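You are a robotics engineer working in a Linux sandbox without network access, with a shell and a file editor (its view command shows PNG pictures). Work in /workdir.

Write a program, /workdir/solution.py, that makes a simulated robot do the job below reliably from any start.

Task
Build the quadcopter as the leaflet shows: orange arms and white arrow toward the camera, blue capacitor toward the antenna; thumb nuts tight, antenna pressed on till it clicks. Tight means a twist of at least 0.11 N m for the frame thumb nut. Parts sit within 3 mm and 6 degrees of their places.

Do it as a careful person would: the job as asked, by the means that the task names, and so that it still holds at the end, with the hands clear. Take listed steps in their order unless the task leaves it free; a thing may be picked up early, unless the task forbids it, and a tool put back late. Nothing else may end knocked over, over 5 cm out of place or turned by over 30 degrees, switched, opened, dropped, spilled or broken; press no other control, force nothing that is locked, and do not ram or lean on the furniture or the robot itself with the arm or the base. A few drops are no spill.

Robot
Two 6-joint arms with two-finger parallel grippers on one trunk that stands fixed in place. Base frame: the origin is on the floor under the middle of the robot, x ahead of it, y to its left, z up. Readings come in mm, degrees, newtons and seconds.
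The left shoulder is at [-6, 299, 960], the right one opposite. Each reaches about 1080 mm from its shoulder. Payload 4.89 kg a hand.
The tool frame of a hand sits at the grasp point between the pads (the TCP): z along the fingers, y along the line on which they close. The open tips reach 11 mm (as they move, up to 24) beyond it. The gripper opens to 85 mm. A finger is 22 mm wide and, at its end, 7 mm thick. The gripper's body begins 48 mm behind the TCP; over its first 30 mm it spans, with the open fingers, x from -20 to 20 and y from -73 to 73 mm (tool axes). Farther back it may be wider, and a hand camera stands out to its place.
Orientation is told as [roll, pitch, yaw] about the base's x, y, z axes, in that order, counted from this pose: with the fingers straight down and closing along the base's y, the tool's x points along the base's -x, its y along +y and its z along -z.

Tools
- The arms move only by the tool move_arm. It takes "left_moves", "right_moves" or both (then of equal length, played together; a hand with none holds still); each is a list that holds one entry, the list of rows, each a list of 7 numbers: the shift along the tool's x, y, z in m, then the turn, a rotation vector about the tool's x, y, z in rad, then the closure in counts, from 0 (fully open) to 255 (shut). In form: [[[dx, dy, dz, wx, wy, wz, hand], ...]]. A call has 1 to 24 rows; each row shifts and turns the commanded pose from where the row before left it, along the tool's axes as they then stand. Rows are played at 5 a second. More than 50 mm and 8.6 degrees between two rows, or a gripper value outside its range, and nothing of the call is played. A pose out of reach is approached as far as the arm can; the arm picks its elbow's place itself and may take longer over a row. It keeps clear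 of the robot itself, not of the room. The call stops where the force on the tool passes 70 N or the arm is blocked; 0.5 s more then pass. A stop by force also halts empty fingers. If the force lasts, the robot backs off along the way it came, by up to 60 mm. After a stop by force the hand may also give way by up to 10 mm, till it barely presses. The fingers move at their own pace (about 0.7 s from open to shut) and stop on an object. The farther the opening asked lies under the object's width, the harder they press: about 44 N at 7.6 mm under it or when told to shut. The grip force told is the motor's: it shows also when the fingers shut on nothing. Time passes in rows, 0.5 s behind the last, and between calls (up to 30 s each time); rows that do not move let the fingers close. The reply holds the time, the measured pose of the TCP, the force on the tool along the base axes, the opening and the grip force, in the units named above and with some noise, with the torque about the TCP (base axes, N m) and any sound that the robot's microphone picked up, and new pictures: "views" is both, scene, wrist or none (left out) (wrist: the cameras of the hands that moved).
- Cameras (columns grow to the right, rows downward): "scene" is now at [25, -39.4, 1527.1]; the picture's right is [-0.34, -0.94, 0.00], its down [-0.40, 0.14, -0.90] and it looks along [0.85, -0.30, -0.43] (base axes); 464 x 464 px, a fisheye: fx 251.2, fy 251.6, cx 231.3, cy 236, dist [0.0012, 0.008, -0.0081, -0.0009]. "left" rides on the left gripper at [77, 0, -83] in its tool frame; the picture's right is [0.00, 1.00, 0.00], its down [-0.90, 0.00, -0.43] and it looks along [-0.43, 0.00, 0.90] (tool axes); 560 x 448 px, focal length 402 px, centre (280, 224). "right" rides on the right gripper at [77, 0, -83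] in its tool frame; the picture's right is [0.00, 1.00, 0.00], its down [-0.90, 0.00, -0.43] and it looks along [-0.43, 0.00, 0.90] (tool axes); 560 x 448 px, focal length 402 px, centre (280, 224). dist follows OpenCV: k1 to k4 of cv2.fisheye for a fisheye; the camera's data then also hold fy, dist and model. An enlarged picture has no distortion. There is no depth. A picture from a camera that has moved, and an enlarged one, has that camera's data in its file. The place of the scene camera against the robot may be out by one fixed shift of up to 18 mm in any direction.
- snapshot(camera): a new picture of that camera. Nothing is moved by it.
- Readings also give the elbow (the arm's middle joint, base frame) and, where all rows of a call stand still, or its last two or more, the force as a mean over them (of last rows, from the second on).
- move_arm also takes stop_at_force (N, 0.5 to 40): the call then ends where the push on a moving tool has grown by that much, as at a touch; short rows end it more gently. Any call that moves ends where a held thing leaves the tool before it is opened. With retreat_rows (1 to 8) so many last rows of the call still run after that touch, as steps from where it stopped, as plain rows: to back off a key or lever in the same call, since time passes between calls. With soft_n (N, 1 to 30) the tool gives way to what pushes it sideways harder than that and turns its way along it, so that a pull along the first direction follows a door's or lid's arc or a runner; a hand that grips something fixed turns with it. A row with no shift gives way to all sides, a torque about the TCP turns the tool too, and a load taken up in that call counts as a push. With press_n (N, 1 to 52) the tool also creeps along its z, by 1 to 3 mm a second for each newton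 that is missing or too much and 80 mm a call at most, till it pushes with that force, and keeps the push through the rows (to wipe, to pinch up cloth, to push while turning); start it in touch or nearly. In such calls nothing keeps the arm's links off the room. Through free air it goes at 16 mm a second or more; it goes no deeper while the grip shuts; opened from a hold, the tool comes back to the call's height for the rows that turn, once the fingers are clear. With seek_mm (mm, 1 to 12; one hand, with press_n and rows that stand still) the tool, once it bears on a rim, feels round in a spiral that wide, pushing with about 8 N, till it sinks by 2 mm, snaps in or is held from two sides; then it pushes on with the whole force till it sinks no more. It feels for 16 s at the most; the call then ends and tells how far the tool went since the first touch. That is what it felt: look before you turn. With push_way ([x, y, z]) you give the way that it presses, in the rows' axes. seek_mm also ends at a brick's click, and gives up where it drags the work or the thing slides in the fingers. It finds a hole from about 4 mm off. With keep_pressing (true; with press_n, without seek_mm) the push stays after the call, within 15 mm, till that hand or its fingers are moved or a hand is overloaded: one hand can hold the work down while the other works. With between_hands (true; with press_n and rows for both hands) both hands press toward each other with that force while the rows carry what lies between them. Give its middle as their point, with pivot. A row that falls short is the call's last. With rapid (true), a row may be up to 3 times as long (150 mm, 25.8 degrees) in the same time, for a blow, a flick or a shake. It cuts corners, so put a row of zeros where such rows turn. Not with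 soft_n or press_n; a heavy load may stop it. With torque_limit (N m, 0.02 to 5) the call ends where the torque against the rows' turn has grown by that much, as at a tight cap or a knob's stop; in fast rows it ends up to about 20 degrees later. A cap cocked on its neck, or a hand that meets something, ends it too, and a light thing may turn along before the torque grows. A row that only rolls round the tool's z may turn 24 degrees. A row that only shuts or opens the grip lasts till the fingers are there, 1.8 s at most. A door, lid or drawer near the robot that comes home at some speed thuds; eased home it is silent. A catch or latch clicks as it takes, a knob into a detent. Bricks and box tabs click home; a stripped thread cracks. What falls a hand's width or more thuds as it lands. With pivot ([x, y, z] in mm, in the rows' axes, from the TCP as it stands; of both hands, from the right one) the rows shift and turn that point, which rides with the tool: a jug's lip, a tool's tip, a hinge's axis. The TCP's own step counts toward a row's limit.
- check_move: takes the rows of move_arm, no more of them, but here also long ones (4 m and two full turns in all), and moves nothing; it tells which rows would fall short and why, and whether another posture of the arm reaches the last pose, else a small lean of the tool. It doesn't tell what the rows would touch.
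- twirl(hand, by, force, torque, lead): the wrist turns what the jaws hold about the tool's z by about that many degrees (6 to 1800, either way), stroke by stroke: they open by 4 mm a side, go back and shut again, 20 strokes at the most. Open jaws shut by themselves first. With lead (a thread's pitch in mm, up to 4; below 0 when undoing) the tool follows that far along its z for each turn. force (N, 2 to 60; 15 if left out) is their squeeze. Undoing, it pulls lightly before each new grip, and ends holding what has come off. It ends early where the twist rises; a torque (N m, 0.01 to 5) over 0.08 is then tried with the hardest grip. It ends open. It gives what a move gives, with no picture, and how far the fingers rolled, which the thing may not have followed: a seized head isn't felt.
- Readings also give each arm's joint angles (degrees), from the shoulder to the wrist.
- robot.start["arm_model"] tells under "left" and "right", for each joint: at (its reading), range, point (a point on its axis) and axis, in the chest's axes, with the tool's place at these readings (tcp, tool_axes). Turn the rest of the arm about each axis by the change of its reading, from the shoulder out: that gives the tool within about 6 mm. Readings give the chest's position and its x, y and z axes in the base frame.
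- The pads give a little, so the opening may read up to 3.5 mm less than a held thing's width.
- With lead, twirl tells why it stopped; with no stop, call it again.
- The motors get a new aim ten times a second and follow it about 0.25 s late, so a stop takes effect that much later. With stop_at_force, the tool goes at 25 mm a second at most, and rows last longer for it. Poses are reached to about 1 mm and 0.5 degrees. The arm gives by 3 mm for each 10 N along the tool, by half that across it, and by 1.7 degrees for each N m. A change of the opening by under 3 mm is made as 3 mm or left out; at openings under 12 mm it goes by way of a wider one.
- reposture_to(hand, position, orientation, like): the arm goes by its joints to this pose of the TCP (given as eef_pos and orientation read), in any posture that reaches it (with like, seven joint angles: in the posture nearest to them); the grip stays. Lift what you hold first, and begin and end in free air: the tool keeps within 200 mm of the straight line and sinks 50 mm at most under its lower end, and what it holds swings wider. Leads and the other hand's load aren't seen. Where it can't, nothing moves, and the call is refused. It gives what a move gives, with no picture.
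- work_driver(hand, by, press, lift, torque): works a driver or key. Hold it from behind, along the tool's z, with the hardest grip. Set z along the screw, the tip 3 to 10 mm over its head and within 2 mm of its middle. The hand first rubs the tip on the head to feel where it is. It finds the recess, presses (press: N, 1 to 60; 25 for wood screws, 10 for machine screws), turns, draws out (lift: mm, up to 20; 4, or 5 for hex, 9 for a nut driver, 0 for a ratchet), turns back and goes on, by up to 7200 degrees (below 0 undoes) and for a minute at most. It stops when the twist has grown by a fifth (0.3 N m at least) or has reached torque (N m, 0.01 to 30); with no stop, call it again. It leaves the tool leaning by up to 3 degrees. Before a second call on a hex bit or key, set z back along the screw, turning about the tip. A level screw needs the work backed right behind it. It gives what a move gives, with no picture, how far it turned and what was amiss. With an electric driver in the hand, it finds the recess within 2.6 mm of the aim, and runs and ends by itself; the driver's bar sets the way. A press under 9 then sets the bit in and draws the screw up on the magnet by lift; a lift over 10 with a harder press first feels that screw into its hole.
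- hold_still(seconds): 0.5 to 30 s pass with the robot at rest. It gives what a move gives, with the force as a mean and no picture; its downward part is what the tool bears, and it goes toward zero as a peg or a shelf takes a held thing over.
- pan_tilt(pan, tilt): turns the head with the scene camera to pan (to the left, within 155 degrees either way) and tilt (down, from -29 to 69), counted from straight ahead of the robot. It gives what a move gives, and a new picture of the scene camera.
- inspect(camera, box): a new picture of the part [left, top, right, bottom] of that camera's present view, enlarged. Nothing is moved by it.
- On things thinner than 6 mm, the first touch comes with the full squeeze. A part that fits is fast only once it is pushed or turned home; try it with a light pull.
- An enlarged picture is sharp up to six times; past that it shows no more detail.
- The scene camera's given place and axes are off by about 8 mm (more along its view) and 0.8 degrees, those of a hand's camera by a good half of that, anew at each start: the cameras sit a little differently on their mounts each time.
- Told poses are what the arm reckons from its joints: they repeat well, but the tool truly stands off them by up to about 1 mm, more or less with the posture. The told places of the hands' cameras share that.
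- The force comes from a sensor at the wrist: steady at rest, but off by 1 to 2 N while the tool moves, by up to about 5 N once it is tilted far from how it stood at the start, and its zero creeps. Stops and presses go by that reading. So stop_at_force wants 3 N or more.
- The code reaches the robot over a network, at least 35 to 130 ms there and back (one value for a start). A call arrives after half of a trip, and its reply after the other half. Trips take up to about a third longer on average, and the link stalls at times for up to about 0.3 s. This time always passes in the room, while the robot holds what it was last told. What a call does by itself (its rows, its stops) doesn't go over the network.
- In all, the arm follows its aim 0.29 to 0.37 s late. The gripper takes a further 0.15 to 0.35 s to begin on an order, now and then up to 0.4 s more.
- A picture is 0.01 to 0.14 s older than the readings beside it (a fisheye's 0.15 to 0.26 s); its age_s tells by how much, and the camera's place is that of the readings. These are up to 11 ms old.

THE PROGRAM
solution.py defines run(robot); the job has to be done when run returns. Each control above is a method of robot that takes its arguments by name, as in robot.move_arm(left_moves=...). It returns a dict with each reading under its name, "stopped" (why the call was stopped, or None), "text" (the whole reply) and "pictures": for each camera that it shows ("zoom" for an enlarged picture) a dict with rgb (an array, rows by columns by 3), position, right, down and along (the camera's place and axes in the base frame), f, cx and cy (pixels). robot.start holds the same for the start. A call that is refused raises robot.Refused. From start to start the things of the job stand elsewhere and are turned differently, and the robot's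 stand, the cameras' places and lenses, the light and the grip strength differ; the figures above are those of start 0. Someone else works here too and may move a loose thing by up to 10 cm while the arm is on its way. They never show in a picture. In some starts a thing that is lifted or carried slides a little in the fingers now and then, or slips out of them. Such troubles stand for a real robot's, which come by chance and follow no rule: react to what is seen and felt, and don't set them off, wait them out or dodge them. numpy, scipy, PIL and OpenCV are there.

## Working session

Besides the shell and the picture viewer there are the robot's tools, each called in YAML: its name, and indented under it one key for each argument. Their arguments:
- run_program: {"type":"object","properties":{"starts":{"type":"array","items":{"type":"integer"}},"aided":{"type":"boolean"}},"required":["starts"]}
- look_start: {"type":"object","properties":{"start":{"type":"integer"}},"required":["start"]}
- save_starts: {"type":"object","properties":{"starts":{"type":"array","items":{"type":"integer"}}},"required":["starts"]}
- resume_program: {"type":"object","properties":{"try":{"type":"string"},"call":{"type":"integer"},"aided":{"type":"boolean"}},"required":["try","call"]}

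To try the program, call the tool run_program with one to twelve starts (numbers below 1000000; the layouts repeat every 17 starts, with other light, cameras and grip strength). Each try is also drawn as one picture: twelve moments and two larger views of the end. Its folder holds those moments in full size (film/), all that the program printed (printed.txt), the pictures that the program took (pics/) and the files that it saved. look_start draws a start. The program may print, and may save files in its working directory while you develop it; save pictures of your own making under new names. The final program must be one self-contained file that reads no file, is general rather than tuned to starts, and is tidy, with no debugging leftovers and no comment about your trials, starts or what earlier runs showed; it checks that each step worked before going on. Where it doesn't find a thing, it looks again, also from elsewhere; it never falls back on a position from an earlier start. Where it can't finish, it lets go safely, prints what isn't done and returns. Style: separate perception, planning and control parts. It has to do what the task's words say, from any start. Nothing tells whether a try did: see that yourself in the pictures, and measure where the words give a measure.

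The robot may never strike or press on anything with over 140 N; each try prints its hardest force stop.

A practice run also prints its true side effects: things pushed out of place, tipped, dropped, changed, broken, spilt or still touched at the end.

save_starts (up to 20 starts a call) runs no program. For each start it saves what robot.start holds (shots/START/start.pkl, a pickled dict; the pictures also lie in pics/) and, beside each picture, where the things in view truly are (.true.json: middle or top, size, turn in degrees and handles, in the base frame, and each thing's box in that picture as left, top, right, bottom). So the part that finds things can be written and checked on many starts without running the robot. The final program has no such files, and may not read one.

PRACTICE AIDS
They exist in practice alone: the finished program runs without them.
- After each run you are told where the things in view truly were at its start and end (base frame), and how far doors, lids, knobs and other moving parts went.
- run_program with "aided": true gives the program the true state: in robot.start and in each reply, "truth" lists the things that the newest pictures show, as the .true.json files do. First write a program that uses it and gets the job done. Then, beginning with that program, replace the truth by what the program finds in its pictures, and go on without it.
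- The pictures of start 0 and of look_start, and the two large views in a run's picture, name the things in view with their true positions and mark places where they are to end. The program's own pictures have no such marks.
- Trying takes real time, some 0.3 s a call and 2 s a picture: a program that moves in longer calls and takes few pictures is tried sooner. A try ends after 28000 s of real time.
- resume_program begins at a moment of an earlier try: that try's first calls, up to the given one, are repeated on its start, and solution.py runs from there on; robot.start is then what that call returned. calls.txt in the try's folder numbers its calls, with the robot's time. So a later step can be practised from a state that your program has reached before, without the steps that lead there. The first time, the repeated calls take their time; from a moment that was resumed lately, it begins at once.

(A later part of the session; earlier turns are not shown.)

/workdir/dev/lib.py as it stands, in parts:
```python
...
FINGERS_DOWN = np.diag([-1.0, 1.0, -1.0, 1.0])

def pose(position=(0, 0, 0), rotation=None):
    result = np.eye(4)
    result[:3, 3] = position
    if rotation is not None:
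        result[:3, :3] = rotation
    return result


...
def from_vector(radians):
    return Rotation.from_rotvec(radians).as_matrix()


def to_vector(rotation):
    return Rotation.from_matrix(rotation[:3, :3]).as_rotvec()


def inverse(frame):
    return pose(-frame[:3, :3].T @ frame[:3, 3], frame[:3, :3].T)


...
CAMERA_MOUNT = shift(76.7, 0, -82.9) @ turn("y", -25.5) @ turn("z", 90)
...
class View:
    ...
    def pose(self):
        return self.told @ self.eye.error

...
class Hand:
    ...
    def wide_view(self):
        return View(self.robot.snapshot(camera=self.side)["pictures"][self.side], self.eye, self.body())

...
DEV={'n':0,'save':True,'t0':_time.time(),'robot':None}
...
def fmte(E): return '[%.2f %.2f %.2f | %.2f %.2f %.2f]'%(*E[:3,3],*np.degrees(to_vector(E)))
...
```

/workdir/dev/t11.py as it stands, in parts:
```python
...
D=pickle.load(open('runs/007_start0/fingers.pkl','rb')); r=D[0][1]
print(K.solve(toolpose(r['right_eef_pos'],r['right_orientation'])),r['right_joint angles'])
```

```bash
cd /workdir && head -24 runs/008_start0/printed.txt; ls runs/008_start0; cat runs/008_start0/calls.txt | sed -n 1,52p | tr '\n' ';'; cat > dev/m.py <<'E'
import sys,glob,cv2,numpy as np
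# m.py run cols scale patterns...
d=glob.glob('/workdir/runs/%s*'%sys.argv[1])[0]; cols=int(sys.argv[2]); sc=float(sys.argv[3])
fs=[f for p in sys.argv[4:] for f in sorted(glob.glob(d+'/'+p))]
ims=[]
for f in fs:
    i=cv2.imread(f)
    if f.endswith('png') and 'scene' not in f and 'film' not in f: i=i[::-1,::-1].copy()
    i=cv2.resize(i,None,fx=sc,fy=sc,interpolation=cv2.INTER_AREA); cv2.putText(i,f.split('/')[-1][:-4],(3,14),0,0.5,(0,255,255),1); ims.append(i)
h=max(i.shape[0] for i in ims); w=max(i.shape[1] for i in ims); cols=min(cols,len(ims))
W=np.zeros((h*((len(ims)+cols-1)//cols),w*cols,3),np.uint8)
for k,i in enumerate(ims): W[k//cols*h:k//cols*h+i.shape[0],k%cols*w:k%cols*w+i.shape[1]]=i
cv2.imwrite('/workdir/pics/a.png',W); print(len(ims),W.shape)
E
python3 dev/m.py 008 4 0.75 'o00[0-7]*.jpg'
```

```text
#8 take bottom plate (907.76 -240.27 740.42 y99.75 l0.17) 0.60 742.54 grip [0.00 0.00 -23.69 | 0.00 0.00 0.00] 0.36
#10  down False [-0.47 -0.87 -0.09 | -0.05 -0.26 0.15] [0.6 0.6 0.7]
#11  shut 58.00 [-0.49 -0.77 -0.09 | -0.05 -0.26 0.15] [0.8 0.9 0.6]
#14  held 58.00 [0.45 -0.20 0.30 | -0.15 0.28 0.05] 0.79 276.30 [ 0.8  0.1 -1.2]
#17  set True [-0.05 -1.00 -0.01 | -0.05 0.18 -0.25] [0.3 0.4 0.5]
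#22  drone (846.34 -271.13 741.19 y90.61 l0.10) [-1.11 -0.35 1.17 | 0.03 -0.14 0.36] 0.43 268.10
#30 take orange motor arm (884.76 48.79 754.71 y-90.92 l4.94) 0.73 486.47 grip [-55.36 0.00 -22.30 | 0.00 15.00 0.00] 2.13
#32  down False [0.82 0.00 0.61 | 0.19 -0.10 0.08] [0.1 0.4 0.4]
#33  shut 12.80 [0.71 0.13 0.28 | 0.01 0.30 0.02] [0.  0.4 1. ]
#36  held 12.80 [-1.61 0.88 0.95 | 0.29 0.74 -0.10] 0.93 213.84 [ 0.2  0.3 -0.1]
#40  drone (846.12 -270.41 740.80 y90.28 l0.20) [0.72 0.21 -0.39 | -0.05 0.15 -0.34] 0.85 410.39
#43  hover drone [-0.03 0.06 0.06 | -0.01 -0.01 0.09] 0.57 206.84 part [0.31 -0.97 0.24 | -0.08 -0.02 0.12] 0.83 112.35
#46  hover drone [0.20 0.03 0.01 | -0.01 0.02 0.00] 0.62 226.96 part [-0.06 -0.31 -0.12 | 0.01 -0.30 -0.01] 0.86 111.08
#48  feel 41 False at 41.47 [10.30 -0.13 -40.17 | -0.20 0.22 0.08] [ 0.3 -0.2  0. ]
#49  feel 2.50 False at 2.67 [1.22 -0.13 -2.44 | -0.20 0.32 0.08] [ 0.1  0.1 -0.5]
#50  feel -2 False at -1.73 [0.18 -0.21 1.84 | -0.20 0.32 0.08] [0.3 0.4 0. ]
#59 take orange motor arm (700.15 104.75 748.29 y54.70 l5.11) 0.61 404.10 grip [-24.00 0.00 -25.39 | 0.00 0.00 0.00] 3.06
#61  down False [-0.70 -0.18 0.41 | 0.09 -0.25 0.02] [0.9 0.  0.3]
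#62  shut 12.80 [-0.78 0.21 0.07 | 0.29 -0.35 0.03] [0.9 0.6 0.2]
#65  held 12.80 [0.91 -0.52 0.69 | -0.33 -0.40 -0.01] 0.91 197.12 [ 0.5  0.6 -1.6]
#68  drone (846.29 -270.63 740.26 y90.18 l0.15) [-0.39 -0.26 -0.62 | 0.03 -0.07 -0.19] 0.93 378.14
#71  hover drone [0.48 -0.07 0.23 | -0.07 -0.04 0.03] 0.60 228.06 part [-0.36 0.54 -0.12 | 0.01 -0.31 -0.09] 0.97 157.55
#73  feel 41 False at 40.55 [0.78 0.14 -40.55 | -0.21 -0.11 -0.09] [ 0.3  0.2 -0.1]
#74  feel 2.50 False at 1.25 [0.51 0.43 -1.25 | -0.21 -0.11 -0.09] [ 0.1  0.7 -0.2]
calls.txt
film
film.png
o0008_take0.jpg
o0008_take1.jpg
o0014_held0.jpg
o0022_drone0.jpg
o0030_take0.jpg
o0030_take1.jpg
o0036_held0.jpg
o0040_drone0.jpg
o0043_hover0.jpg
o0046_hover0.jpg
o0059_take0.jpg
o0059_take1.jpg
o0065_held0.jpg
o0068_drone0.jpg
o0071_hover0.jpg
o0084_take0.jpg
o0084_take1.jpg
o0090_held0.jpg
o0093_drone0.jpg
o0096_hover0.jpg
o0099_hover0.jpg
pics
printed.txt
replies.pkl
solution.py
state.pkl
1 3.7 s move_arm;2 7.8 s move_arm;3 8.7 s move_arm;4 9.8 s hold_still;5 9.9 s inspect;6 11.0 s move_arm;7 12.1 s hold_still;8 12.2 s inspect;9 13.6 s move_arm;10 16.7 s move_arm;11 18.6 s move_arm;12 19.9 s move_arm;13 21.0 s hold_still;14 21.1 s inspect;15 23.0 s move_arm;16 23.9 s move_arm;17 25.5 s move_arm;18 26.8 s move_arm;19 28.1 s move_arm;20 29.2 s move_arm;21 30.9 s move_arm;22 31.0 s inspect;23 37.0 s move_arm;24 38.8 s move_arm;25 39.7 s move_arm;26 40.8 s hold_still;27 40.9 s inspect;28 42.0 s move_arm;29 43.1 s hold_still;30 43.2 s inspect;31 45.4 s move_arm;32 48.3 s move_arm;33 49.6 s move_arm;34 50.9 s move_arm;35 51.9 s hold_still;36 52.0 s inspect;37 57.6 s move_arm;38 60.5 s move_arm;39 61.6 s hold_still;40 61.7 s inspect;41 63.4 s move_arm;42 64.5 s hold_still;43 64.6 s inspect;44 65.6 s move_arm;45 66.7 s hold_still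;46 66.8 s inspect;47 67.7 s move_arm;48 70.0 s move_arm;49 73.3 s move_arm;50 75.0 s move_arm;51 76.7 s move_arm;52 78.0 s move_arm;15 (1344, 1680, 3)
```

View /workdir/pics/a.png

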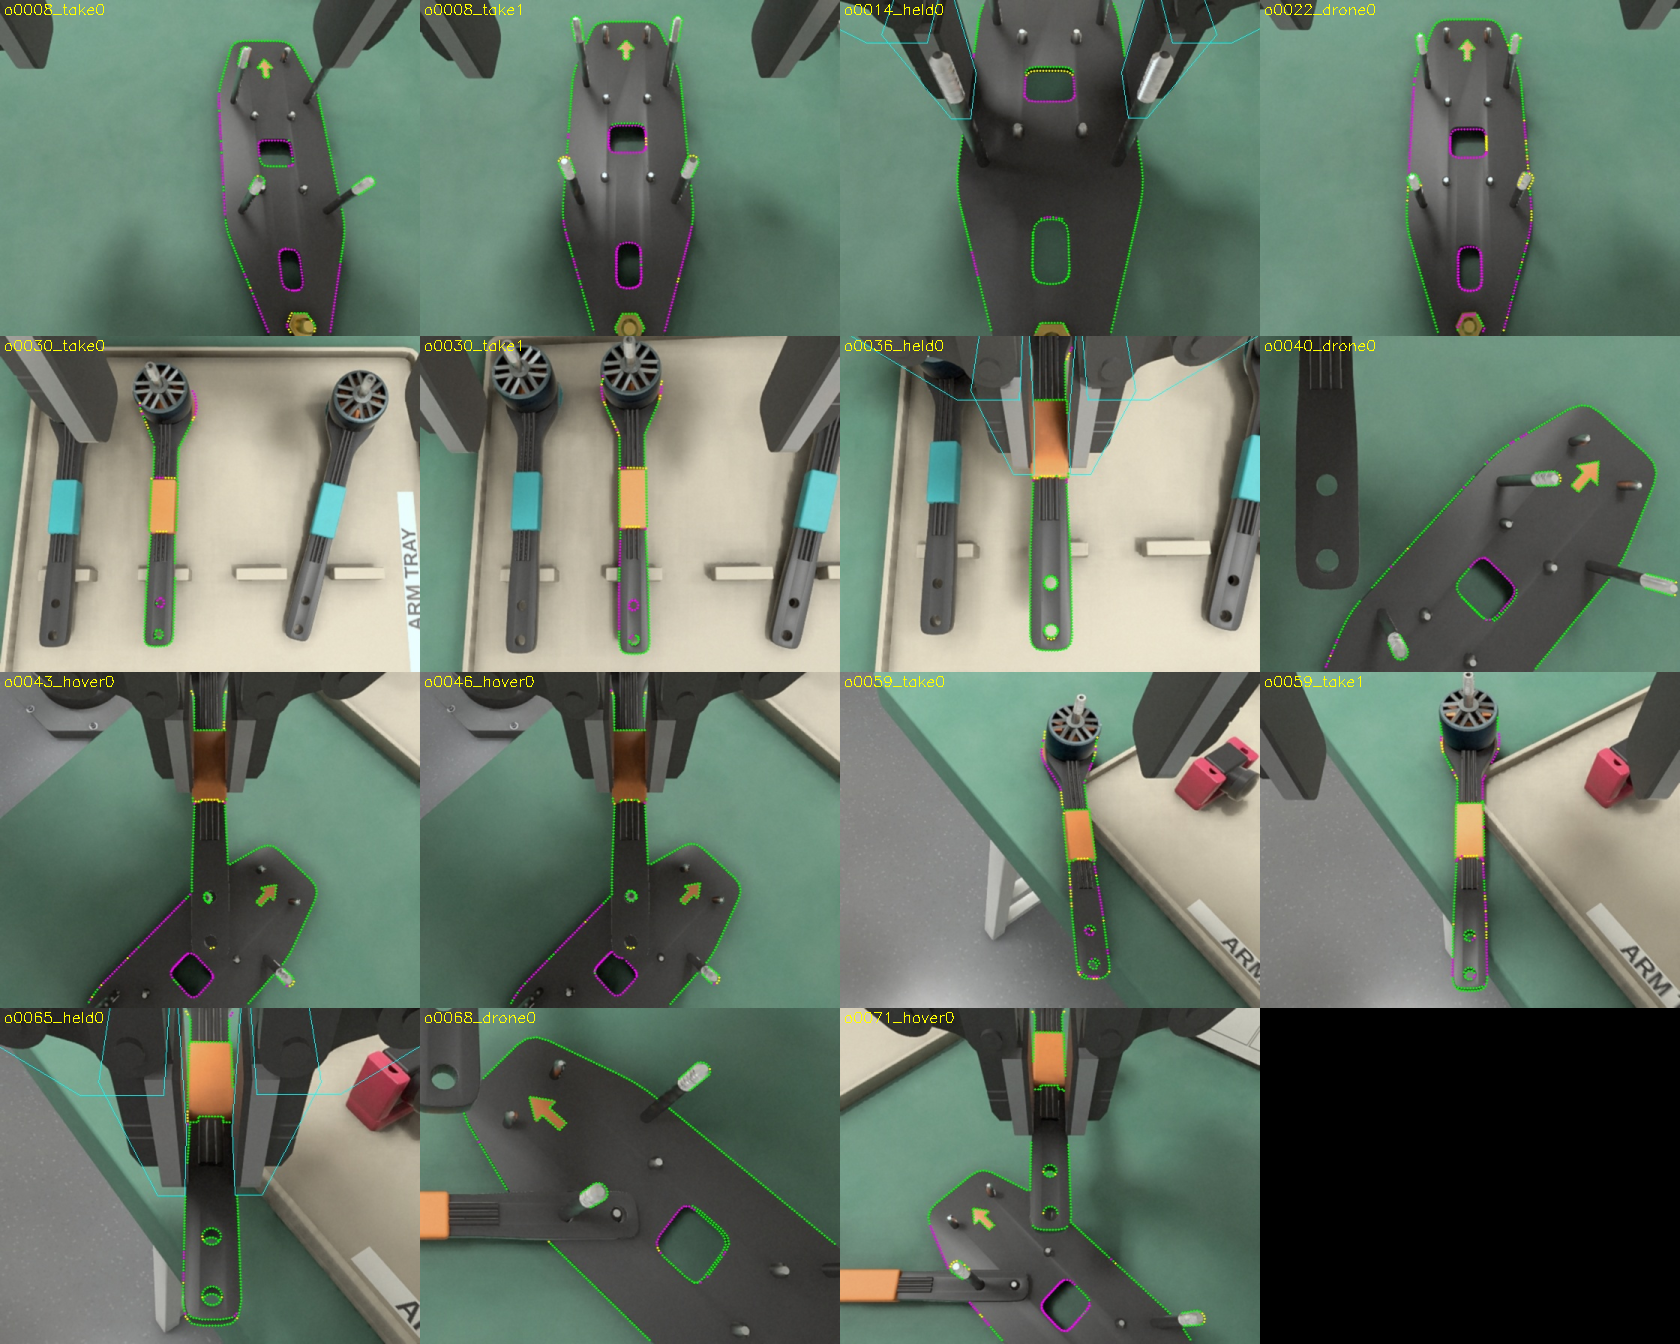

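```bash
cd /workdir && cat > dev/draw.py <<'E'
import numpy as np,cv2,pickle,glob,time,json
from lib import *
DEV['save']=False
def tile(ims,out,cols=3,rot=True):
    ims=[i[::-1,::-1] if rot else i for i in ims]
    h=max(i.shape[0] for i in ims); w=max(i.shape[1] for i in ims); cols=min(cols,len(ims))
    W=np.zeros((h*((len(ims)+cols-1)//cols),w*cols,3),np.uint8)
    for k,i in enumerate(ims): W[k//cols*h:k//cols*h+i.shape[0],k%cols*w:k%cols*w+i.shape[1]]=i
    cv2.imwrite(out,W[...,::-1])
DOWN=FINGERS_DOWN
def toolpose(p,o): return pose(p,Rotation.from_euler('xyz',o,degrees=True).as_matrix())@DOWN
def replies(run,pics=True):
    f=open(glob.glob('/workdir/runs/%s*/replies.pkl'%run)[0],'rb'); out=[]
    while True:
        try: n,kw,r=pickle.load(f)
        except Exception: return out
        if pics:
            for p in r['pictures'].values(): p['rgb']=cv2.imdecode(p['rgb'],1)
        out.append((n,kw,r))
E
cat > dev/t13.py <<'E'
from draw import *
R=replies('008',False); T=lambda r:toolpose(r['right_eef_pos'],r['right_orientation'])
C=T(R[0][2])
for i,(n,kw,r) in enumerate(R[:76]):
    C0=C
    for row in kw.get('right_moves',[[]])[0]: C=C@pose(np.array(row[:3])*1000,from_vector(row[3:6]))
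    if 'right_eef_pos' in r:
        M=T(r)
        if r['stopped']: C=M
        print(i,n[:5],r['time'],len(kw.get('right_moves',[[]])[0]),np.round(C[:3,3]-C0[:3,3]),np.round(M[:3,3]-C[:3,3],2),np.round(np.degrees(to_vector(M[:3,:3]@C[:3,:3].T)),2),'STOP' if r['stopped'] else '')
    elif r['pictures']:
        p=r['pictures']['zoom']; print(i,'   pic',np.round(p['position']-(C@CAMERA_MOUNT)[:3,3],2),np.round(p['position']-(M@CAMERA_MOUNT)[:3,3],2))
E
python3 dev/t13.py
```

```text
0 start 0.0 0 [0. 0. 0.] [0. 0. 0.] [0. 0. 0.] 
1 move_ 3.7 0 [0. 0. 0.] [0.3 0.3 0.1] [0. 0. 0.] 
2 move_ 7.8 17 [ 331.  214. -157.] [ 0.63  0.25 -0.69] [0.1  0.02 0.2 ] 
3 move_ 8.7 1 [0. 0. 0.] [ 0.53  0.15 -0.69] [ 0.12 -0.08  0.1 ] 
4 hold_ 9.8 0 [0. 0. 0.] [ 0.53  0.15 -0.69] [ 0.12 -0.08  0.1 ] 
5    pic [ 1.31 -0.12 -0.49] [ 0.77 -0.12  0.33]
6 move_ 11.0 2 [ 50.   9. -24.] [-0.08 -0.1  -0.04] [-0.22  0.11 -0.02] 
7 hold_ 12.1 0 [0. 0. 0.] [-0.18 -0.3  -0.34] [-0.1   0.03 -0.02] 
8    pic [ 0.18 -0.28 -0.11] [ 0.34 -0.13  0.1 ]
9 move_ 13.6 1 [0. 0. 0.] [-0.18 -0.3  -0.24] [-0.1   0.03 -0.02] 
10 move_ 16.7 12 [  1.   1. -55.] [ 0.57  0.21 -0.25] [ 0.15  0.12 -0.17] 
11 move_ 18.6 1 [0. 0. 0.] [ 0.47  0.21 -0.25] [ 0.15  0.12 -0.17] 
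12 move_ 19.9 3 [-0. -0. 30.] [ 0.08  0.27 -0.85] [ 0.25  0.14 -0.17] 
13 hold_ 21.0 0 [0. 0. 0.] [ 0.18  0.37 -0.75] [ 0.25  0.14 -0.17] 
14    pic [ 0.32 -0.22 -1.14] [ 0.16 -0.19 -0.03]
15 move_ 23.0 6 [-63. -30. -18.] [ 0.75  0.69 -0.51] [-0.14  0.19  0.08] 
16 move_ 23.9 1 [ 0. -0. -9.] [ 0.93  0.73 -0.41] [-0.04  0.19  0.08] 
17 move_ 25.5 7 [ 1.  1. -4.] [0. 0. 0.] [0. 0. 0.] STOP
18 move_ 26.8 1 [0. 0. 0.] [0.  0.1 0. ] [0. 0. 0.] 
19 move_ 28.1 3 [ 0. -0. 25.] [-0.4 -0.1  0.2] [-0.1 -0.  -0. ] 
20 move_ 29.2 2 [ 0.  0. 70.] [-0.5 -0.2  0.4] [-0.1 -0.  -0. ] 
21 move_ 30.9 1 [0. 0. 0.] [-0.6 -0.1  0.7] [-0.1 -0.  -0. ] 
22    pic [-0.06 -0.26  0.83] [ 0.54 -0.3   0.  ]
23 move_ 37.0 24 [-11. 217.  -1.] [ 0.48 -0.48 -0.31] [-0.11  0.12 -0.51] 
24 move_ 38.8 6 [-2. 47. -0.] [ 0.28 -0.41 -0.1 ] [ 0.    0.19 -0.15] 
25 move_ 39.7 1 [0. 0. 0.] [ 0.28 -0.51  0.  ] [ 0.    0.19 -0.05] 
26 hold_ 40.8 0 [0. 0. 0.] [ 0.28 -0.51  0.  ] [ 0.    0.19 -0.05] 
27    pic [ 1.16 -0.13  0.08] [0.5  0.38 0.07]
28 move_ 42.0 2 [ 50.  -1. -28.] [-0.06 -0.51  0.62] [-0.01  0.17 -0.03] 
29 hold_ 43.1 0 [0. 0. 0.] [ 0.24 -0.81  0.32] [-0.11  0.08 -0.05] 
30    pic [ 0.65 -0.56  0.53] [0.22 0.05 0.31]
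31 move_ 45.4 1 [0. 0. 0.] [ 0.24 -0.81  0.42] [-0.11  0.08 -0.05] 
32 move_ 48.3 11 [ -1.   0. -53.] [ 0.22  0.04 -0.05] [-0.21  0.28 -0.09] 
33 move_ 49.6 1 [0. 0. 0.] [ 0.32 -0.16  0.25] [ 0.19  0.09 -0.05] 
34 move_ 50.9 3 [-0. -0. 30.] [ 0.36 -0.1  -0.05] [-0.01  0.19 -0.02] 
35 hold_ 51.9 0 [0. 0. 0.] [ 0.16  0.1  -0.05] [-0.21  0.19 -0.12] 
36    pic [ 1.09  0.53 -0.14] [0.5  0.05 0.07]
37 move_ 57.6 24 [ -96. -167.   66.] [ 0.52 -0.03  0.39] [-0.2   0.22 -0.26] 
38 move_ 60.5 11 [-44. -76. -20.] [ 0.1  -0.2   0.39] [ 0.01 -0.09 -0.24] 
39 hold_ 61.6 0 [0. 0. 0.] [ 0.2  -0.4   0.19] [ 0.01  0.05 -0.27] 
40    pic [ 0.7  -0.5   0.37] [0.6  0.1  0.22]
41 move_ 63.4 5 [ 45.  49. -29.] [0.21 0.35 1.05] [ 0.17 -0.03 -0.1 ] 
42 hold_ 64.5 0 [0. 0. 0.] [0.11 0.35 0.55] [ 0.1   0.04 -0.12] 
43    pic [ 0.7  -0.31  0.48] [ 0.6  -0.41  0.02]
44 move_ 65.6 1 [-1. -2. -0.] [ 0.12 -0.43  0.32] [ 0.17  0.09 -0.21] 
45 hold_ 66.7 0 [0. 0. 0.] [ 0.12 -0.33  0.32] [ 0.17  0.09 -0.21] 
46    pic [ 0.73 -0.77  0.17] [ 0.6  -0.01  0.02]
47 move_ 67.7 1 [-0.  1.  0.] [0.52 0.47 0.29] [-0.18 -0.02 -0.33] 
48 move_ 70.0 8 [ 0. -0. -7.] [ 0.21 -0.01  0.79] [-0.11  0.05 -0.33] 
49 move_ 73.3 13 [  0.  -0. -38.] [ 0.55 -0.5   0.49] [-0.18 -0.02 -0.33] 
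50 move_ 75.0 5 [ 0. -0. -4.] [ 0.64 -0.49  0.59] [-0.18 -0.02 -0.33] 
51 move_ 76.7 1 [0. 0. 0.] [ 0.74 -0.59  0.59] [-0.18 -0.02 -0.33] 
52 move_ 78.0 3 [-0.  0. 25.] [ 0.48 -0.26 -0.01] [-0.18 -0.02 -0.33] 
53 move_ 81.9 15 [-116.  352.   55.] [1.69 0.03 0.34] [-0.17 -0.05  0.09] 
54 move_ 83.6 1 [0. 0. 0.] [ 1.49 -0.47  0.44] [-0.11  0.04  0.09] 
55 hold_ 84.7 0 [0. 0. 0.] [ 1.49 -0.47  0.44] [-0.11  0.04  0.09] 
56    pic [ 1.78 -0.53  0.42] [ 0.14 -0.14 -0.17]
57 move_ 85.9 2 [ 42. -27. -26.] [0.9  0.03 0.22] [-0.05  0.31 -0.  ] 
58 hold_ 87.0 0 [0. 0. 0.] [ 1.4  -0.87  0.02] [-0.11  0.22 -0.  ] 
59    pic [ 1.72 -0.53  0.35] [0.01 0.18 0.02]
60 move_ 88.9 1 [0. 0. 0.] [ 1.4  -0.87  0.02] [-0.11  0.22 -0.  ] 
61 move_ 91.8 11 [ -1.   1. -54.] [ 1.77 -0.52 -0.36] [ 0.04  0.   -0.  ] 
62 move_ 93.2 1 [0. 0. 0.] [ 1.47 -0.22 -0.06] [ 0.   -0.22 -0.01] 
63 move_ 94.5 3 [-0. -0. 30.] [ 1.09 -0.26 -0.86] [-0.08 -0.16 -0.01] 
64 hold_ 95.7 0 [0. 0. 0.] [ 1.09 -0.16 -0.76] [-0.08 -0.16 -0.01] 
65    pic [ 1.16 -0.37 -0.78] [ 0.3  -0.33  0.04]
66 move_ 98.8 11 [ 126. -301.   51.] [ 0.72 -1.16  0.33] [ 0.08 -0.   -0.17] 
67 hold_ 99.9 0 [0. 0. 0.] [ 0.72 -0.96  0.13] [ 0.08 -0.   -0.17] 
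68    pic [ 0.9  -1.01 -0.08] [ 0.34 -0.09 -0.13]
69 move_ 101.7 5 [ 47. -45. -29.] [ 1.11 -1.44  0.34] [ 0.03 -0.2  -0.15] 
70 hold_ 102.8 0 [0. 0. 0.] [ 0.91 -1.34  0.14] [-0.04 -0.13 -0.15] 
71    pic [ 0.63 -0.95  0.23] [0.05 0.2  0.17]
72 move_ 103.9 1 [-0.  0.  0.] [ 0.15 -1.08 -0.4 ] [ 0.27  0.01 -0.06] 
73 move_ 106.2 8 [-0.  0. -7.] [ 0.47 -1.29 -0.3 ] [ 0.19 -0.06 -0.06] 
74 move_ 109.5 13 [ -0.   0. -38.] [ 0.36 -1.41 -1.1 ] [ 0.19 -0.06 -0.06] 
75 move_ 111.2 5 [-0.  0. -4.] [ 0.77 -1.31  1.6 ] [ 0.12  0.01 -0.06] 
```

```bash
cd /workdir && cat > dev/t14.py <<'E'
from draw import *
R=replies('008',False); T=lambda r:toolpose(r['right_eef_pos'],r['right_orientation'])
def cam(p):
    u,_,v=np.linalg.svd(np.stack([p[k] for k in ("right","down","along")],1)); return pose(p['position'],u@v)
for i,(n,kw,r) in enumerate(R):
    if 'right_eef_pos' in r: M=T(r); o=r['right_orientation']
    p=r['pictures'].get('zoom') or r['pictures'].get('right')
    if p: print(i,fmte(inverse(M)@cam(p)@inverse(CAMERA_MOUNT)),o,p['position'],p['along'],p['age_s'])
print(R[43][2]['text']); print(R[42][2]['text'])
E
python3 dev/t14.py
```

```text
0 [-0.52 -0.02 -0.01 | -0.02 0.01 0.09] [0.0, -0.1, -0.1] [ 449.9 -462.8 1082.6] [ 0.4319 -0.001  -0.902 ] 0.119
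5 [0.29 -0.80 -0.30 | -0.03 0.02 0.09] [-0.1, -0.1, 100.1] [ 872.1 -325.   925.6] [-0.074   0.4253 -0.902 ] 0.117
8 [0.26 -0.40 -0.03 | -0.00 0.05 0.07] [0.1, 0.3, 99.6] [ 920.3 -316.   902.6] [-0.0719  0.4188 -0.9052] 0.109
14 [0.28 -0.26 0.09 | 0.03 0.05 0.07] [0.0, -0.2, 99.6] [ 921.1 -315.6  876.3] [-0.0712  0.427  -0.9015] 0.115
22 [0.24 -0.63 -0.06 | 0.04 -0.04 0.02] [-0.1, 0.0, 90.3] [ 846.  -346.6  942.6] [ 1.000e-04  4.312e-01 -9.022e-01] 0.113
27 [0.37 0.51 -0.00 | -0.06 -0.02 0.06] [-0.2, 15.0, -91.1] [835.   47.5 957.8] [-0.0062 -0.1826 -0.9831] 0.108
30 [0.20 0.35 -0.20 | -0.09 0.05 0.01] [3.4, 14.9, -90.1] [878.6  46.3 930.3] [ 0.0545 -0.1836 -0.9815] 0.11
36 [0.16 0.54 0.08 | -0.05 0.07 0.03] [5.0, 14.9, -89.7] [874.9  47.3 906.1] [ 0.0802 -0.1833 -0.9798] 0.13
40 [0.44 -0.61 -0.08 | 0.04 0.03 0.04] [0.0, 14.2, 135.3] [ 780.8 -286.1  951.4] [-0.1382  0.1381 -0.9807] 0.114
43 [0.68 -0.28 0.14 | 0.01 -0.01 0.09] [0.2, 14.2, 135.3] [ 826.1 -237.1  923. ] [-0.141   0.1363 -0.9805] 0.117
46 [0.41 -0.57 0.07 | 0.02 -0.01 0.09] [0.2, 14.2, 135.3] [ 825.3 -238.9  922.6] [-0.1408  0.1365 -0.9806] 0.115
56 [-0.04 -0.36 0.09 | 0.06 -0.06 0.06] [-0.2, 0.2, 55.3] [627.3  88.7 936.8] [ 0.2476  0.3495 -0.9036] 0.108
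59 [-0.15 0.05 -0.02 | -0.01 0.00 0.05] [-2.5, -0.4, 54.7] [665.6  63.8 909.7] [ 0.2847  0.3336 -0.8987] 0.1
65 [0.10 -0.51 0.01 | 0.00 0.01 0.05] [-5.4, -0.5, 54.7] [661.1  67.3 884.8] [ 0.3229  0.3083 -0.8949] 0.106
68 [-0.12 -0.38 0.18 | -0.00 0.04 0.06] [-0.1, 0.4, 45.2] [ 784.1 -229.2  938. ] [ 0.2999  0.2992 -0.9058] 0.098
71 [-0.27 0.01 -0.26 | 0.02 -0.06 0.05] [-0.5, 0.4, 45.2] [ 830.6 -274.1  909. ] [ 0.3057  0.2957 -0.9051] 0.121
81 [0.53 0.40 0.20 | 0.01 0.05 0.05] [0.1, 0.1, -90.8] [783.7  79.  939. ] [-0.0048 -0.4281 -0.9037] 0.125
84 [0.01 0.10 0.12 | 0.00 0.01 0.03] [0.0, -0.3, -91.3] [834.8  78.5 914. ] [-0.0102 -0.4349 -0.9004] 0.101
90 [0.12 0.43 0.16 | 0.02 0.05 0.03] [-0.3, 0.3, -90.8] [834.7  77.4 890.3] [-0.0112 -0.4249 -0.9051] 0.12
93 [-0.23 0.31 0.05 | 0.02 0.02 0.08] [-0.1, 0.4, -44.6] [ 803.1 -329.5  934.1] [ 0.3001 -0.2995 -0.9056] 0.11
96 [-0.14 0.32 -0.12 | -0.02 0.01 0.08] [0.1, 0.8, -44.6] [ 850.5 -284.1  904.3] [ 0.2983 -0.2923 -0.9086] 0.1
99 [0.12 0.45 -0.04 | -0.02 -0.00 0.09] [0.1, 0.8, -44.6] [ 849.5 -284.7  904.5] [ 0.2984 -0.2925 -0.9085] 0.098
1.00 times; it has an f, cx and cy of its own
time: 64.5
left_eef_pos: [500.7, 419.8, 1020.6]
left_orientation: [0.0, 0.1, 0.0]
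left_force: [0.4, -0.6, 0.3]
left_mean force: [0.5, -0.38, 0.13]
left_wrist_torque: [0.1, 0.05, -0.01]
left_gripper_width: 85.2
left_grip_force: 0.0
left_joint angles: [-17.7, -7.2, 0.0, 114.9, 107.6, 90.0, -17.7]
left_elbow: [10.9, 396.9, 1382.1]
right_eef_pos: [786.9, -198.9, 823.8]
right_orientation: [0.2, 14.2, 135.3]
right_force: [0.6, 0.5, -0.2]
right_mean force: [0.61, 0.32, -0.15]
right_wrist_torque: [-0.03, 0.09, -0.05]
right_gripper_width: 12.8
right_grip_force: 43.6
right_joint angles: [10.5, 44.4, 0.0, 79.5, 132.0, 101.7, -125.6]
right_elbow: [351.0, -358.9, 1263.0]
chest position: [-0.0, -0.0, 960.0]
chest axes: [[1.0, 0.0, 0.0], [0.0, 1.0, 0.0], [0.0, 0.0, 1.0]]
head pan, tilt: [-19.6, 25.3]
```

```bash
cd /workdir && cat > dev/t15.py <<'E'
from draw import *
def cam(p):
    u,_,v=np.linalg.svd(np.stack([p[k] for k in ("right","down","along")],1)); return pose(p['position'],u@v)
A=[]
for i in range(17):
    s=pickle.load(open('shots/%d/start.pkl'%i,'rb'))
    E=[inverse(toolpose(s[h+'_eef_pos'],s[h+'_orientation']))@cam(s['pictures'][h])@inverse(CAMERA_MOUNT) for h in ('left','right')]
    print(i,fmte(E[0]),fmte(E[1]),s['left_eef_pos'],s['right_eef_pos'],s['right_orientation'],s['head pan, tilt']); A+=[np.r_[e[:3,3],np.degrees(to_vector(e))] for e in E]
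print(np.mean(A,0).round(3),np.std(A,0).round(3))
E
python3 dev/t15.py
```

```text
0 [-0.12 0.65 -0.32 | -0.05 -0.04 0.09] [-0.52 -0.02 -0.01 | -0.02 0.01 0.09] [560.5, -2.4, 1040.5] [526.2, -463.0, 999.8] [0.0, -0.1, -0.1] [-19.6, 25.3]
1 [0.17 -0.99 -0.63 | 0.04 -0.02 -0.05] [0.59 -0.36 0.19 | 0.08 -0.00 0.04] [442.6, 457.0, 1008.8] [460.4, -524.2, 1085.8] [0.0, 0.0, 0.0] [-33.5, 48.0]
2 [0.88 -0.19 -0.33 | 0.03 0.05 -0.03] [0.68 0.40 0.28 | 0.00 0.06 -0.00] [560.4, -12.6, 1050.2] [443.3, -404.4, 1025.2] [0.0, 0.0, 0.0] [-14.5, 40.8]
3 [0.63 -0.85 -0.57 | 0.06 0.02 0.05] [0.78 -0.14 0.08 | 0.02 -0.01 0.01] [560.6, 6.2, 1079.1] [519.2, -378.6, 1090.6] [-0.2, 0.0, 0.0] [9.7, 53.4]
4 [0.12 0.55 -0.38 | 0.06 0.01 0.05] [-0.50 -0.07 0.10 | 0.05 0.00 -0.01] [559.8, 29.2, 1079.0] [490.5, -599.3, 1083.6] [0.0, 0.0, 0.0] [-27.4, 28.6]
5 [-0.10 -0.27 -0.21 | 0.03 -0.03 0.03] [0.28 -0.65 -0.40 | -0.04 -0.05 0.10] [468.4, -69.9, 1084.1] [442.4, -563.1, 1064.4] [-0.1, -0.1, -0.1] [-12.7, 42.1]
6 [0.88 -0.10 -0.62 | 0.02 -0.01 0.05] [0.66 0.79 0.06 | 0.05 -0.06 0.06] [645.1, 44.7, 998.5] [436.3, -401.9, 1079.5] [0.1, 0.1, 0.0] [-16.9, 43.9]
7 [0.30 -0.52 -0.40 | 0.01 0.07 -0.07] [-0.17 -0.34 1.82 | 0.02 0.09 -0.06] [557.7, 56.3, 1043.0] [513.8, -413.6, 1006.9] [0.0, 0.0, 0.0] [-23.9, 23.8]
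8 [0.75 -0.00 -0.76 | -0.00 0.03 0.01] [0.35 0.27 0.05 | -0.00 0.04 0.02] [557.4, -57.8, 1025.1] [510.7, -489.2, 989.4] [0.0, 0.0, 0.0] [-5.2, 39.7]
9 [-0.05 0.59 -0.36 | -0.02 0.03 -0.05] [-0.29 -0.13 0.10 | -0.02 0.08 -0.03] [560.3, 21.8, 1075.4] [571.4, -504.4, 1028.8] [0.0, 0.0, 0.0] [-12.1, 40.3]
10 [1.08 0.67 -0.44 | -0.05 0.12 0.00] [0.32 0.86 0.21 | -0.10 0.05 0.06] [560.4, 14.6, 1049.7] [467.2, -461.8, 992.1] [0.0, 0.1, 0.0] [-12.0, 41.1]
11 [0.28 -0.82 -0.71 | -0.00 -0.08 0.06] [0.65 -0.18 -0.05 | 0.00 -0.04 0.03] [553.5, 87.0, 1089.9] [506.0, -489.4, 1044.8] [0.0, 0.0, -0.1] [-21.3, 16.8]
12 [-0.36 0.58 -0.57 | 0.09 0.10 -0.09] [-0.05 -0.60 -0.04 | 0.12 0.07 -0.05] [559.8, -26.5, 1033.7] [546.0, -508.5, 1018.3] [0.0, -0.1, 0.0] [-16.8, 46.0]
13 [2.22 -0.02 0.02 | -0.04 0.01 0.08] [-0.09 0.54 0.01 | -0.04 0.01 0.09] [558.5, -48.4, 1090.0] [471.1, -422.2, 1049.9] [0.0, 0.0, 0.0] [-8.0, 39.0]
14 [0.66 -0.43 -0.45 | 0.06 -0.06 0.01] [0.35 0.52 0.15 | -0.00 -0.04 0.04] [549.2, 109.4, 1008.7] [637.5, -449.8, 1040.6] [0.0, 0.0, -0.1] [-4.4, 54.5]
15 [0.46 0.54 -0.53 | 0.00 -0.02 0.05] [-0.97 0.09 1.63 | -0.04 -0.05 0.05] [613.3, 28.0, 1001.3] [478.9, -416.6, 1039.3] [0.0, 0.0, 0.0] [-17.4, 45.1]
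16 [-0.22 -0.33 -0.71 | 0.01 -0.08 0.01] [0.42 -0.65 -0.28 | -0.03 -0.06 0.02] [559.9, 27.1, 1036.8] [571.1, -400.1, 1088.8] [0.0, 0.0, 0.1] [-7.6, 40.2]
[ 0.296 -0.019 -0.12   0.009  0.006  0.019] [0.572 0.512 0.552 0.045 0.053 0.049]
```

```bash
cd /workdir && ls -la . src dev && wc -l src/*.py && cat build.py && cat src/a_geometry.py
```

```text
.:
total 108
drwxr-xr-x  8 agent agent  4096 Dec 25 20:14 .
drwxr-xr-x 22 root  root   4096 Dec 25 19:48 ..
-rw-r--r--  1 agent agent   616 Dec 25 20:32 build.py
drwxr-xr-x  2 agent agent  4096 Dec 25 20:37 dev
drwxr-xr-x  2 agent agent  4096 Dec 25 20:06 pics
drwxr-xr-x 24 agent agent  4096 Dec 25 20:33 runs
drwxr-xr-x 19 agent agent  4096 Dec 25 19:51 shots
-rw-r--r--  1 agent agent   777 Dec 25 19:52 show_truth.py
-rw-r--r--  1 agent agent 62317 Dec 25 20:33 solution.py
drwxr-xr-x  2 agent agent  4096 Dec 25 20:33 src
drwxr-xr-x  3 agent agent  4096 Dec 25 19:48 start0

dev:
total 196
drwxr-xr-x 2 agent agent  4096 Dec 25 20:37 .
drwxr-xr-x 8 agent agent  4096 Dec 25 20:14 ..
-rw-r--r-- 1 agent agent  2326 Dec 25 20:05 ba0.py
-rw-r--r-- 1 agent agent   343 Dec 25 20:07 cal0.pkl
-rw-r--r-- 1 agent agent   453 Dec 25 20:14 cal0b.pkl
-rw-r--r-- 1 agent agent  2415 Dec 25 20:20 cal0c.pkl
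-rw-r--r-- 1 agent agent  2255 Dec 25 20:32 devtools.py
-rw-r--r-- 1 agent agent  4858 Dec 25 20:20 dimfit.py
-rw-r--r-- 1 agent agent   878 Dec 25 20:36 draw.py
-rw-r--r-- 1 agent agent  1919 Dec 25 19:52 explore_lib.py
-rw-r--r-- 1 agent agent  1084 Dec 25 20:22 left0.pkl
-rw-r--r-- 1 agent agent 59429 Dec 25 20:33 lib.py
-rw-r--r-- 1 agent agent   627 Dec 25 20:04 look.py
-rw-r--r-- 1 agent agent   802 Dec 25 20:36 m.py
-rw-r--r-- 1 agent agent   384 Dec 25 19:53 mont.py
-rw-r--r-- 1 agent agent  1953 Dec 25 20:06 off.py
-rw-r--r-- 1 agent agent  1082 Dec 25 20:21 right0.pkl
-rw-r--r-- 1 agent agent  1382 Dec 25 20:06 t1.py
-rw-r--r-- 1 agent agent  1683 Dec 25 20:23 t10.py
-rw-r--r-- 1 agent agent   783 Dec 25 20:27 t11.py
-rw-r--r-- 1 agent agent   695 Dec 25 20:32 t12.py
-rw-r--r-- 1 agent agent   721 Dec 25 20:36 t13.py
-rw-r--r-- 1 agent agent   536 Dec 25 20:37 t14.py
-rw-r--r-- 1 agent agent   574 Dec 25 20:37 t15.py
-rw-r--r-- 1 agent agent   844 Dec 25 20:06 t2.py
-rw-r--r-- 1 agent agent  1607 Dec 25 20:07 t3.py
-rw-r--r-- 1 agent agent  1043 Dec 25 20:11 t4.py
-rw-r--r-- 1 agent agent  1021 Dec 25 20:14 t5.py
-rw-r--r-- 1 agent agent  2281 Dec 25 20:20 t6.py
-rw-r--r-- 1 agent agent  4130 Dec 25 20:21 t7.py
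-rw-r--r-- 1 agent agent  3485 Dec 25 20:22 t8.py
-rw-r--r-- 1 agent agent  1711 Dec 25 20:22 t9.py
-rw-r--r-- 1 agent agent  2886 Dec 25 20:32 x1.py

src:
total 84
drwxr-xr-x 2 agent agent  4096 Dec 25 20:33 .
drwxr-xr-x 8 agent agent  4096 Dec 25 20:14 ..
-rw-r--r-- 1 agent agent  3147 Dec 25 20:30 a_geometry.py
-rw-r--r-- 1 agent agent 12726 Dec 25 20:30 b_shapes.py
-rw-r--r-- 1 agent agent  6264 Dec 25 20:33 bb_kinds.py
-rw-r--r-- 1 agent agent 14322 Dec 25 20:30 c_vision.py
-rw-r--r-- 1 agent agent  1727 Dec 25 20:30 d_bench.py
-rw-r--r-- 1 agent agent  3491 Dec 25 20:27 e_kinematics.py
-rw-r--r-- 1 agent agent  4291 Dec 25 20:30 f_planning.py
-rw-r--r-- 1 agent agent  4405 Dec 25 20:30 g_control.py
-rw-r--r-- 1 agent agent  6801 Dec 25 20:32 h_job.py
  105 src/a_geometry.py
  262 src/b_shapes.py
  132 src/bb_kinds.py
  275 src/c_vision.py
   45 src/d_bench.py
   61 src/e_kinematics.py
  102 src/f_planning.py
  101 src/g_control.py
  139 src/h_job.py
 1222 total
import glob,sys,re
# build.py            -> dev/lib.py
# build.py dev [files] -> solution.py with dev lines and extra files ; build.py final -> clean solution.py
src=''.join(open(f).read() for f in sorted(glob.glob('/workdir/src/*.py')))
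tools=open('/workdir/dev/devtools.py').read()
open('/workdir/dev/lib.py','w').write(src+tools)
if sys.argv[1:2]==['dev']:
    open('/workdir/solution.py','w').write(src+tools+''.join('\n\n'+open(f).read() for f in sys.argv[2:]))
if sys.argv[1:2]==['final']:
    open('/workdir/solution.py','w').write(''.join(l for l in src.splitlines(True) if not l.rstrip().endswith('#dev')))
"""Builds the quadcopter of the leaflet with a two-armed robot.

The right hand does all the fitting; the left hand passes over the parts that the right cannot reach.
Lengths are in mm, angles in degrees, poses are 4 x 4 matrices in the robot's base frame.

Sections: geometry, shapes of the parts, perception, planning, control, the job.
"""
import itertools
from dataclasses import dataclass, field
from functools import cached_property, lru_cache

import cv2
import numpy as np
from scipy import ndimage
from scipy.linalg import block_diag
from scipy.spatial import ConvexHull
from scipy.spatial.transform import Rotation


# ======================================================================================================
# Geometry
# ======================================================================================================

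UP = np.array([0.0, 0.0, 1.0])
FINGERS_DOWN = np.diag([-1.0, 1.0, -1.0, 1.0])


def pose(position=(0, 0, 0), rotation=None):
    result = np.eye(4)
    result[:3, 3] = position
    if rotation is not None:
        result[:3, :3] = rotation
    return result


def shift(x=0.0, y=0.0, z=0.0):
    return pose((x, y, z))


def raised(frame, height):
    return shift(z=height) @ frame


def turn(axis, degrees):
    """A turn about the axis named 'x', 'y' or 'z'."""
    i, j = {"x": (1, 2), "y": (2, 0), "z": (0, 1)}[axis]
    cos, sin = np.cos(np.radians(degrees)), np.sin(np.radians(degrees))
    result = np.eye(4)
    result[i, i], result[i, j], result[j, i], result[j, j] = cos, -sin, sin, cos
    return result


def from_vector(radians):
    return Rotation.from_rotvec(radians).as_matrix()


def to_vector(rotation):
    return Rotation.from_matrix(rotation[:3, :3]).as_rotvec()


def inverse(frame):
    return pose(-frame[:3, :3].T @ frame[:3, 3], frame[:3, :3].T)


def place(frame, points):
    """Points given in a frame, expressed in that frame's parent."""
    return np.asarray(points, float) @ frame[:3, :3].T + frame[:3, 3]


def unit(vectors):
    return vectors / np.maximum(np.linalg.norm(vectors, axis=-1, keepdims=True), 1e-12)


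def heading(frame):
    return np.degrees(np.arctan2(frame[1, 0], frame[0, 0]))


def lean(frame):
    """The angle between the frame's z axis and straight up."""
    return np.degrees(np.arccos(np.clip(frame[2, 2], -1, 1)))


def distance(a, b):
    return float(np.linalg.norm(a[:3, 3] - b[:3, 3]))


def angle_between(a, b):
    return float(np.degrees(np.linalg.norm(to_vector(a[:3, :3].T @ b[:3, :3]))))


def blend(a, b, share):
    """The pose that lies this share of the way from a to b."""
    rotation = a[:3, :3] @ from_vector(share * to_vector(a[:3, :3].T @ b[:3, :3]))
    return pose(a[:3, 3] + share * (b[:3, 3] - a[:3, 3]), rotation)


def aligning(source, target):
    """The smallest rotation that takes one direction to another."""
    axis = np.cross(source, target)
    return from_vector(unit(axis) * np.arctan2(np.linalg.norm(axis), source @ target))


def levelled(frame):
    """The frame, tipped by the least that sets its z axis straight up."""
    return pose(frame[:3, 3], aligning(frame[:3, 2], UP) @ frame[:3, :3])
```

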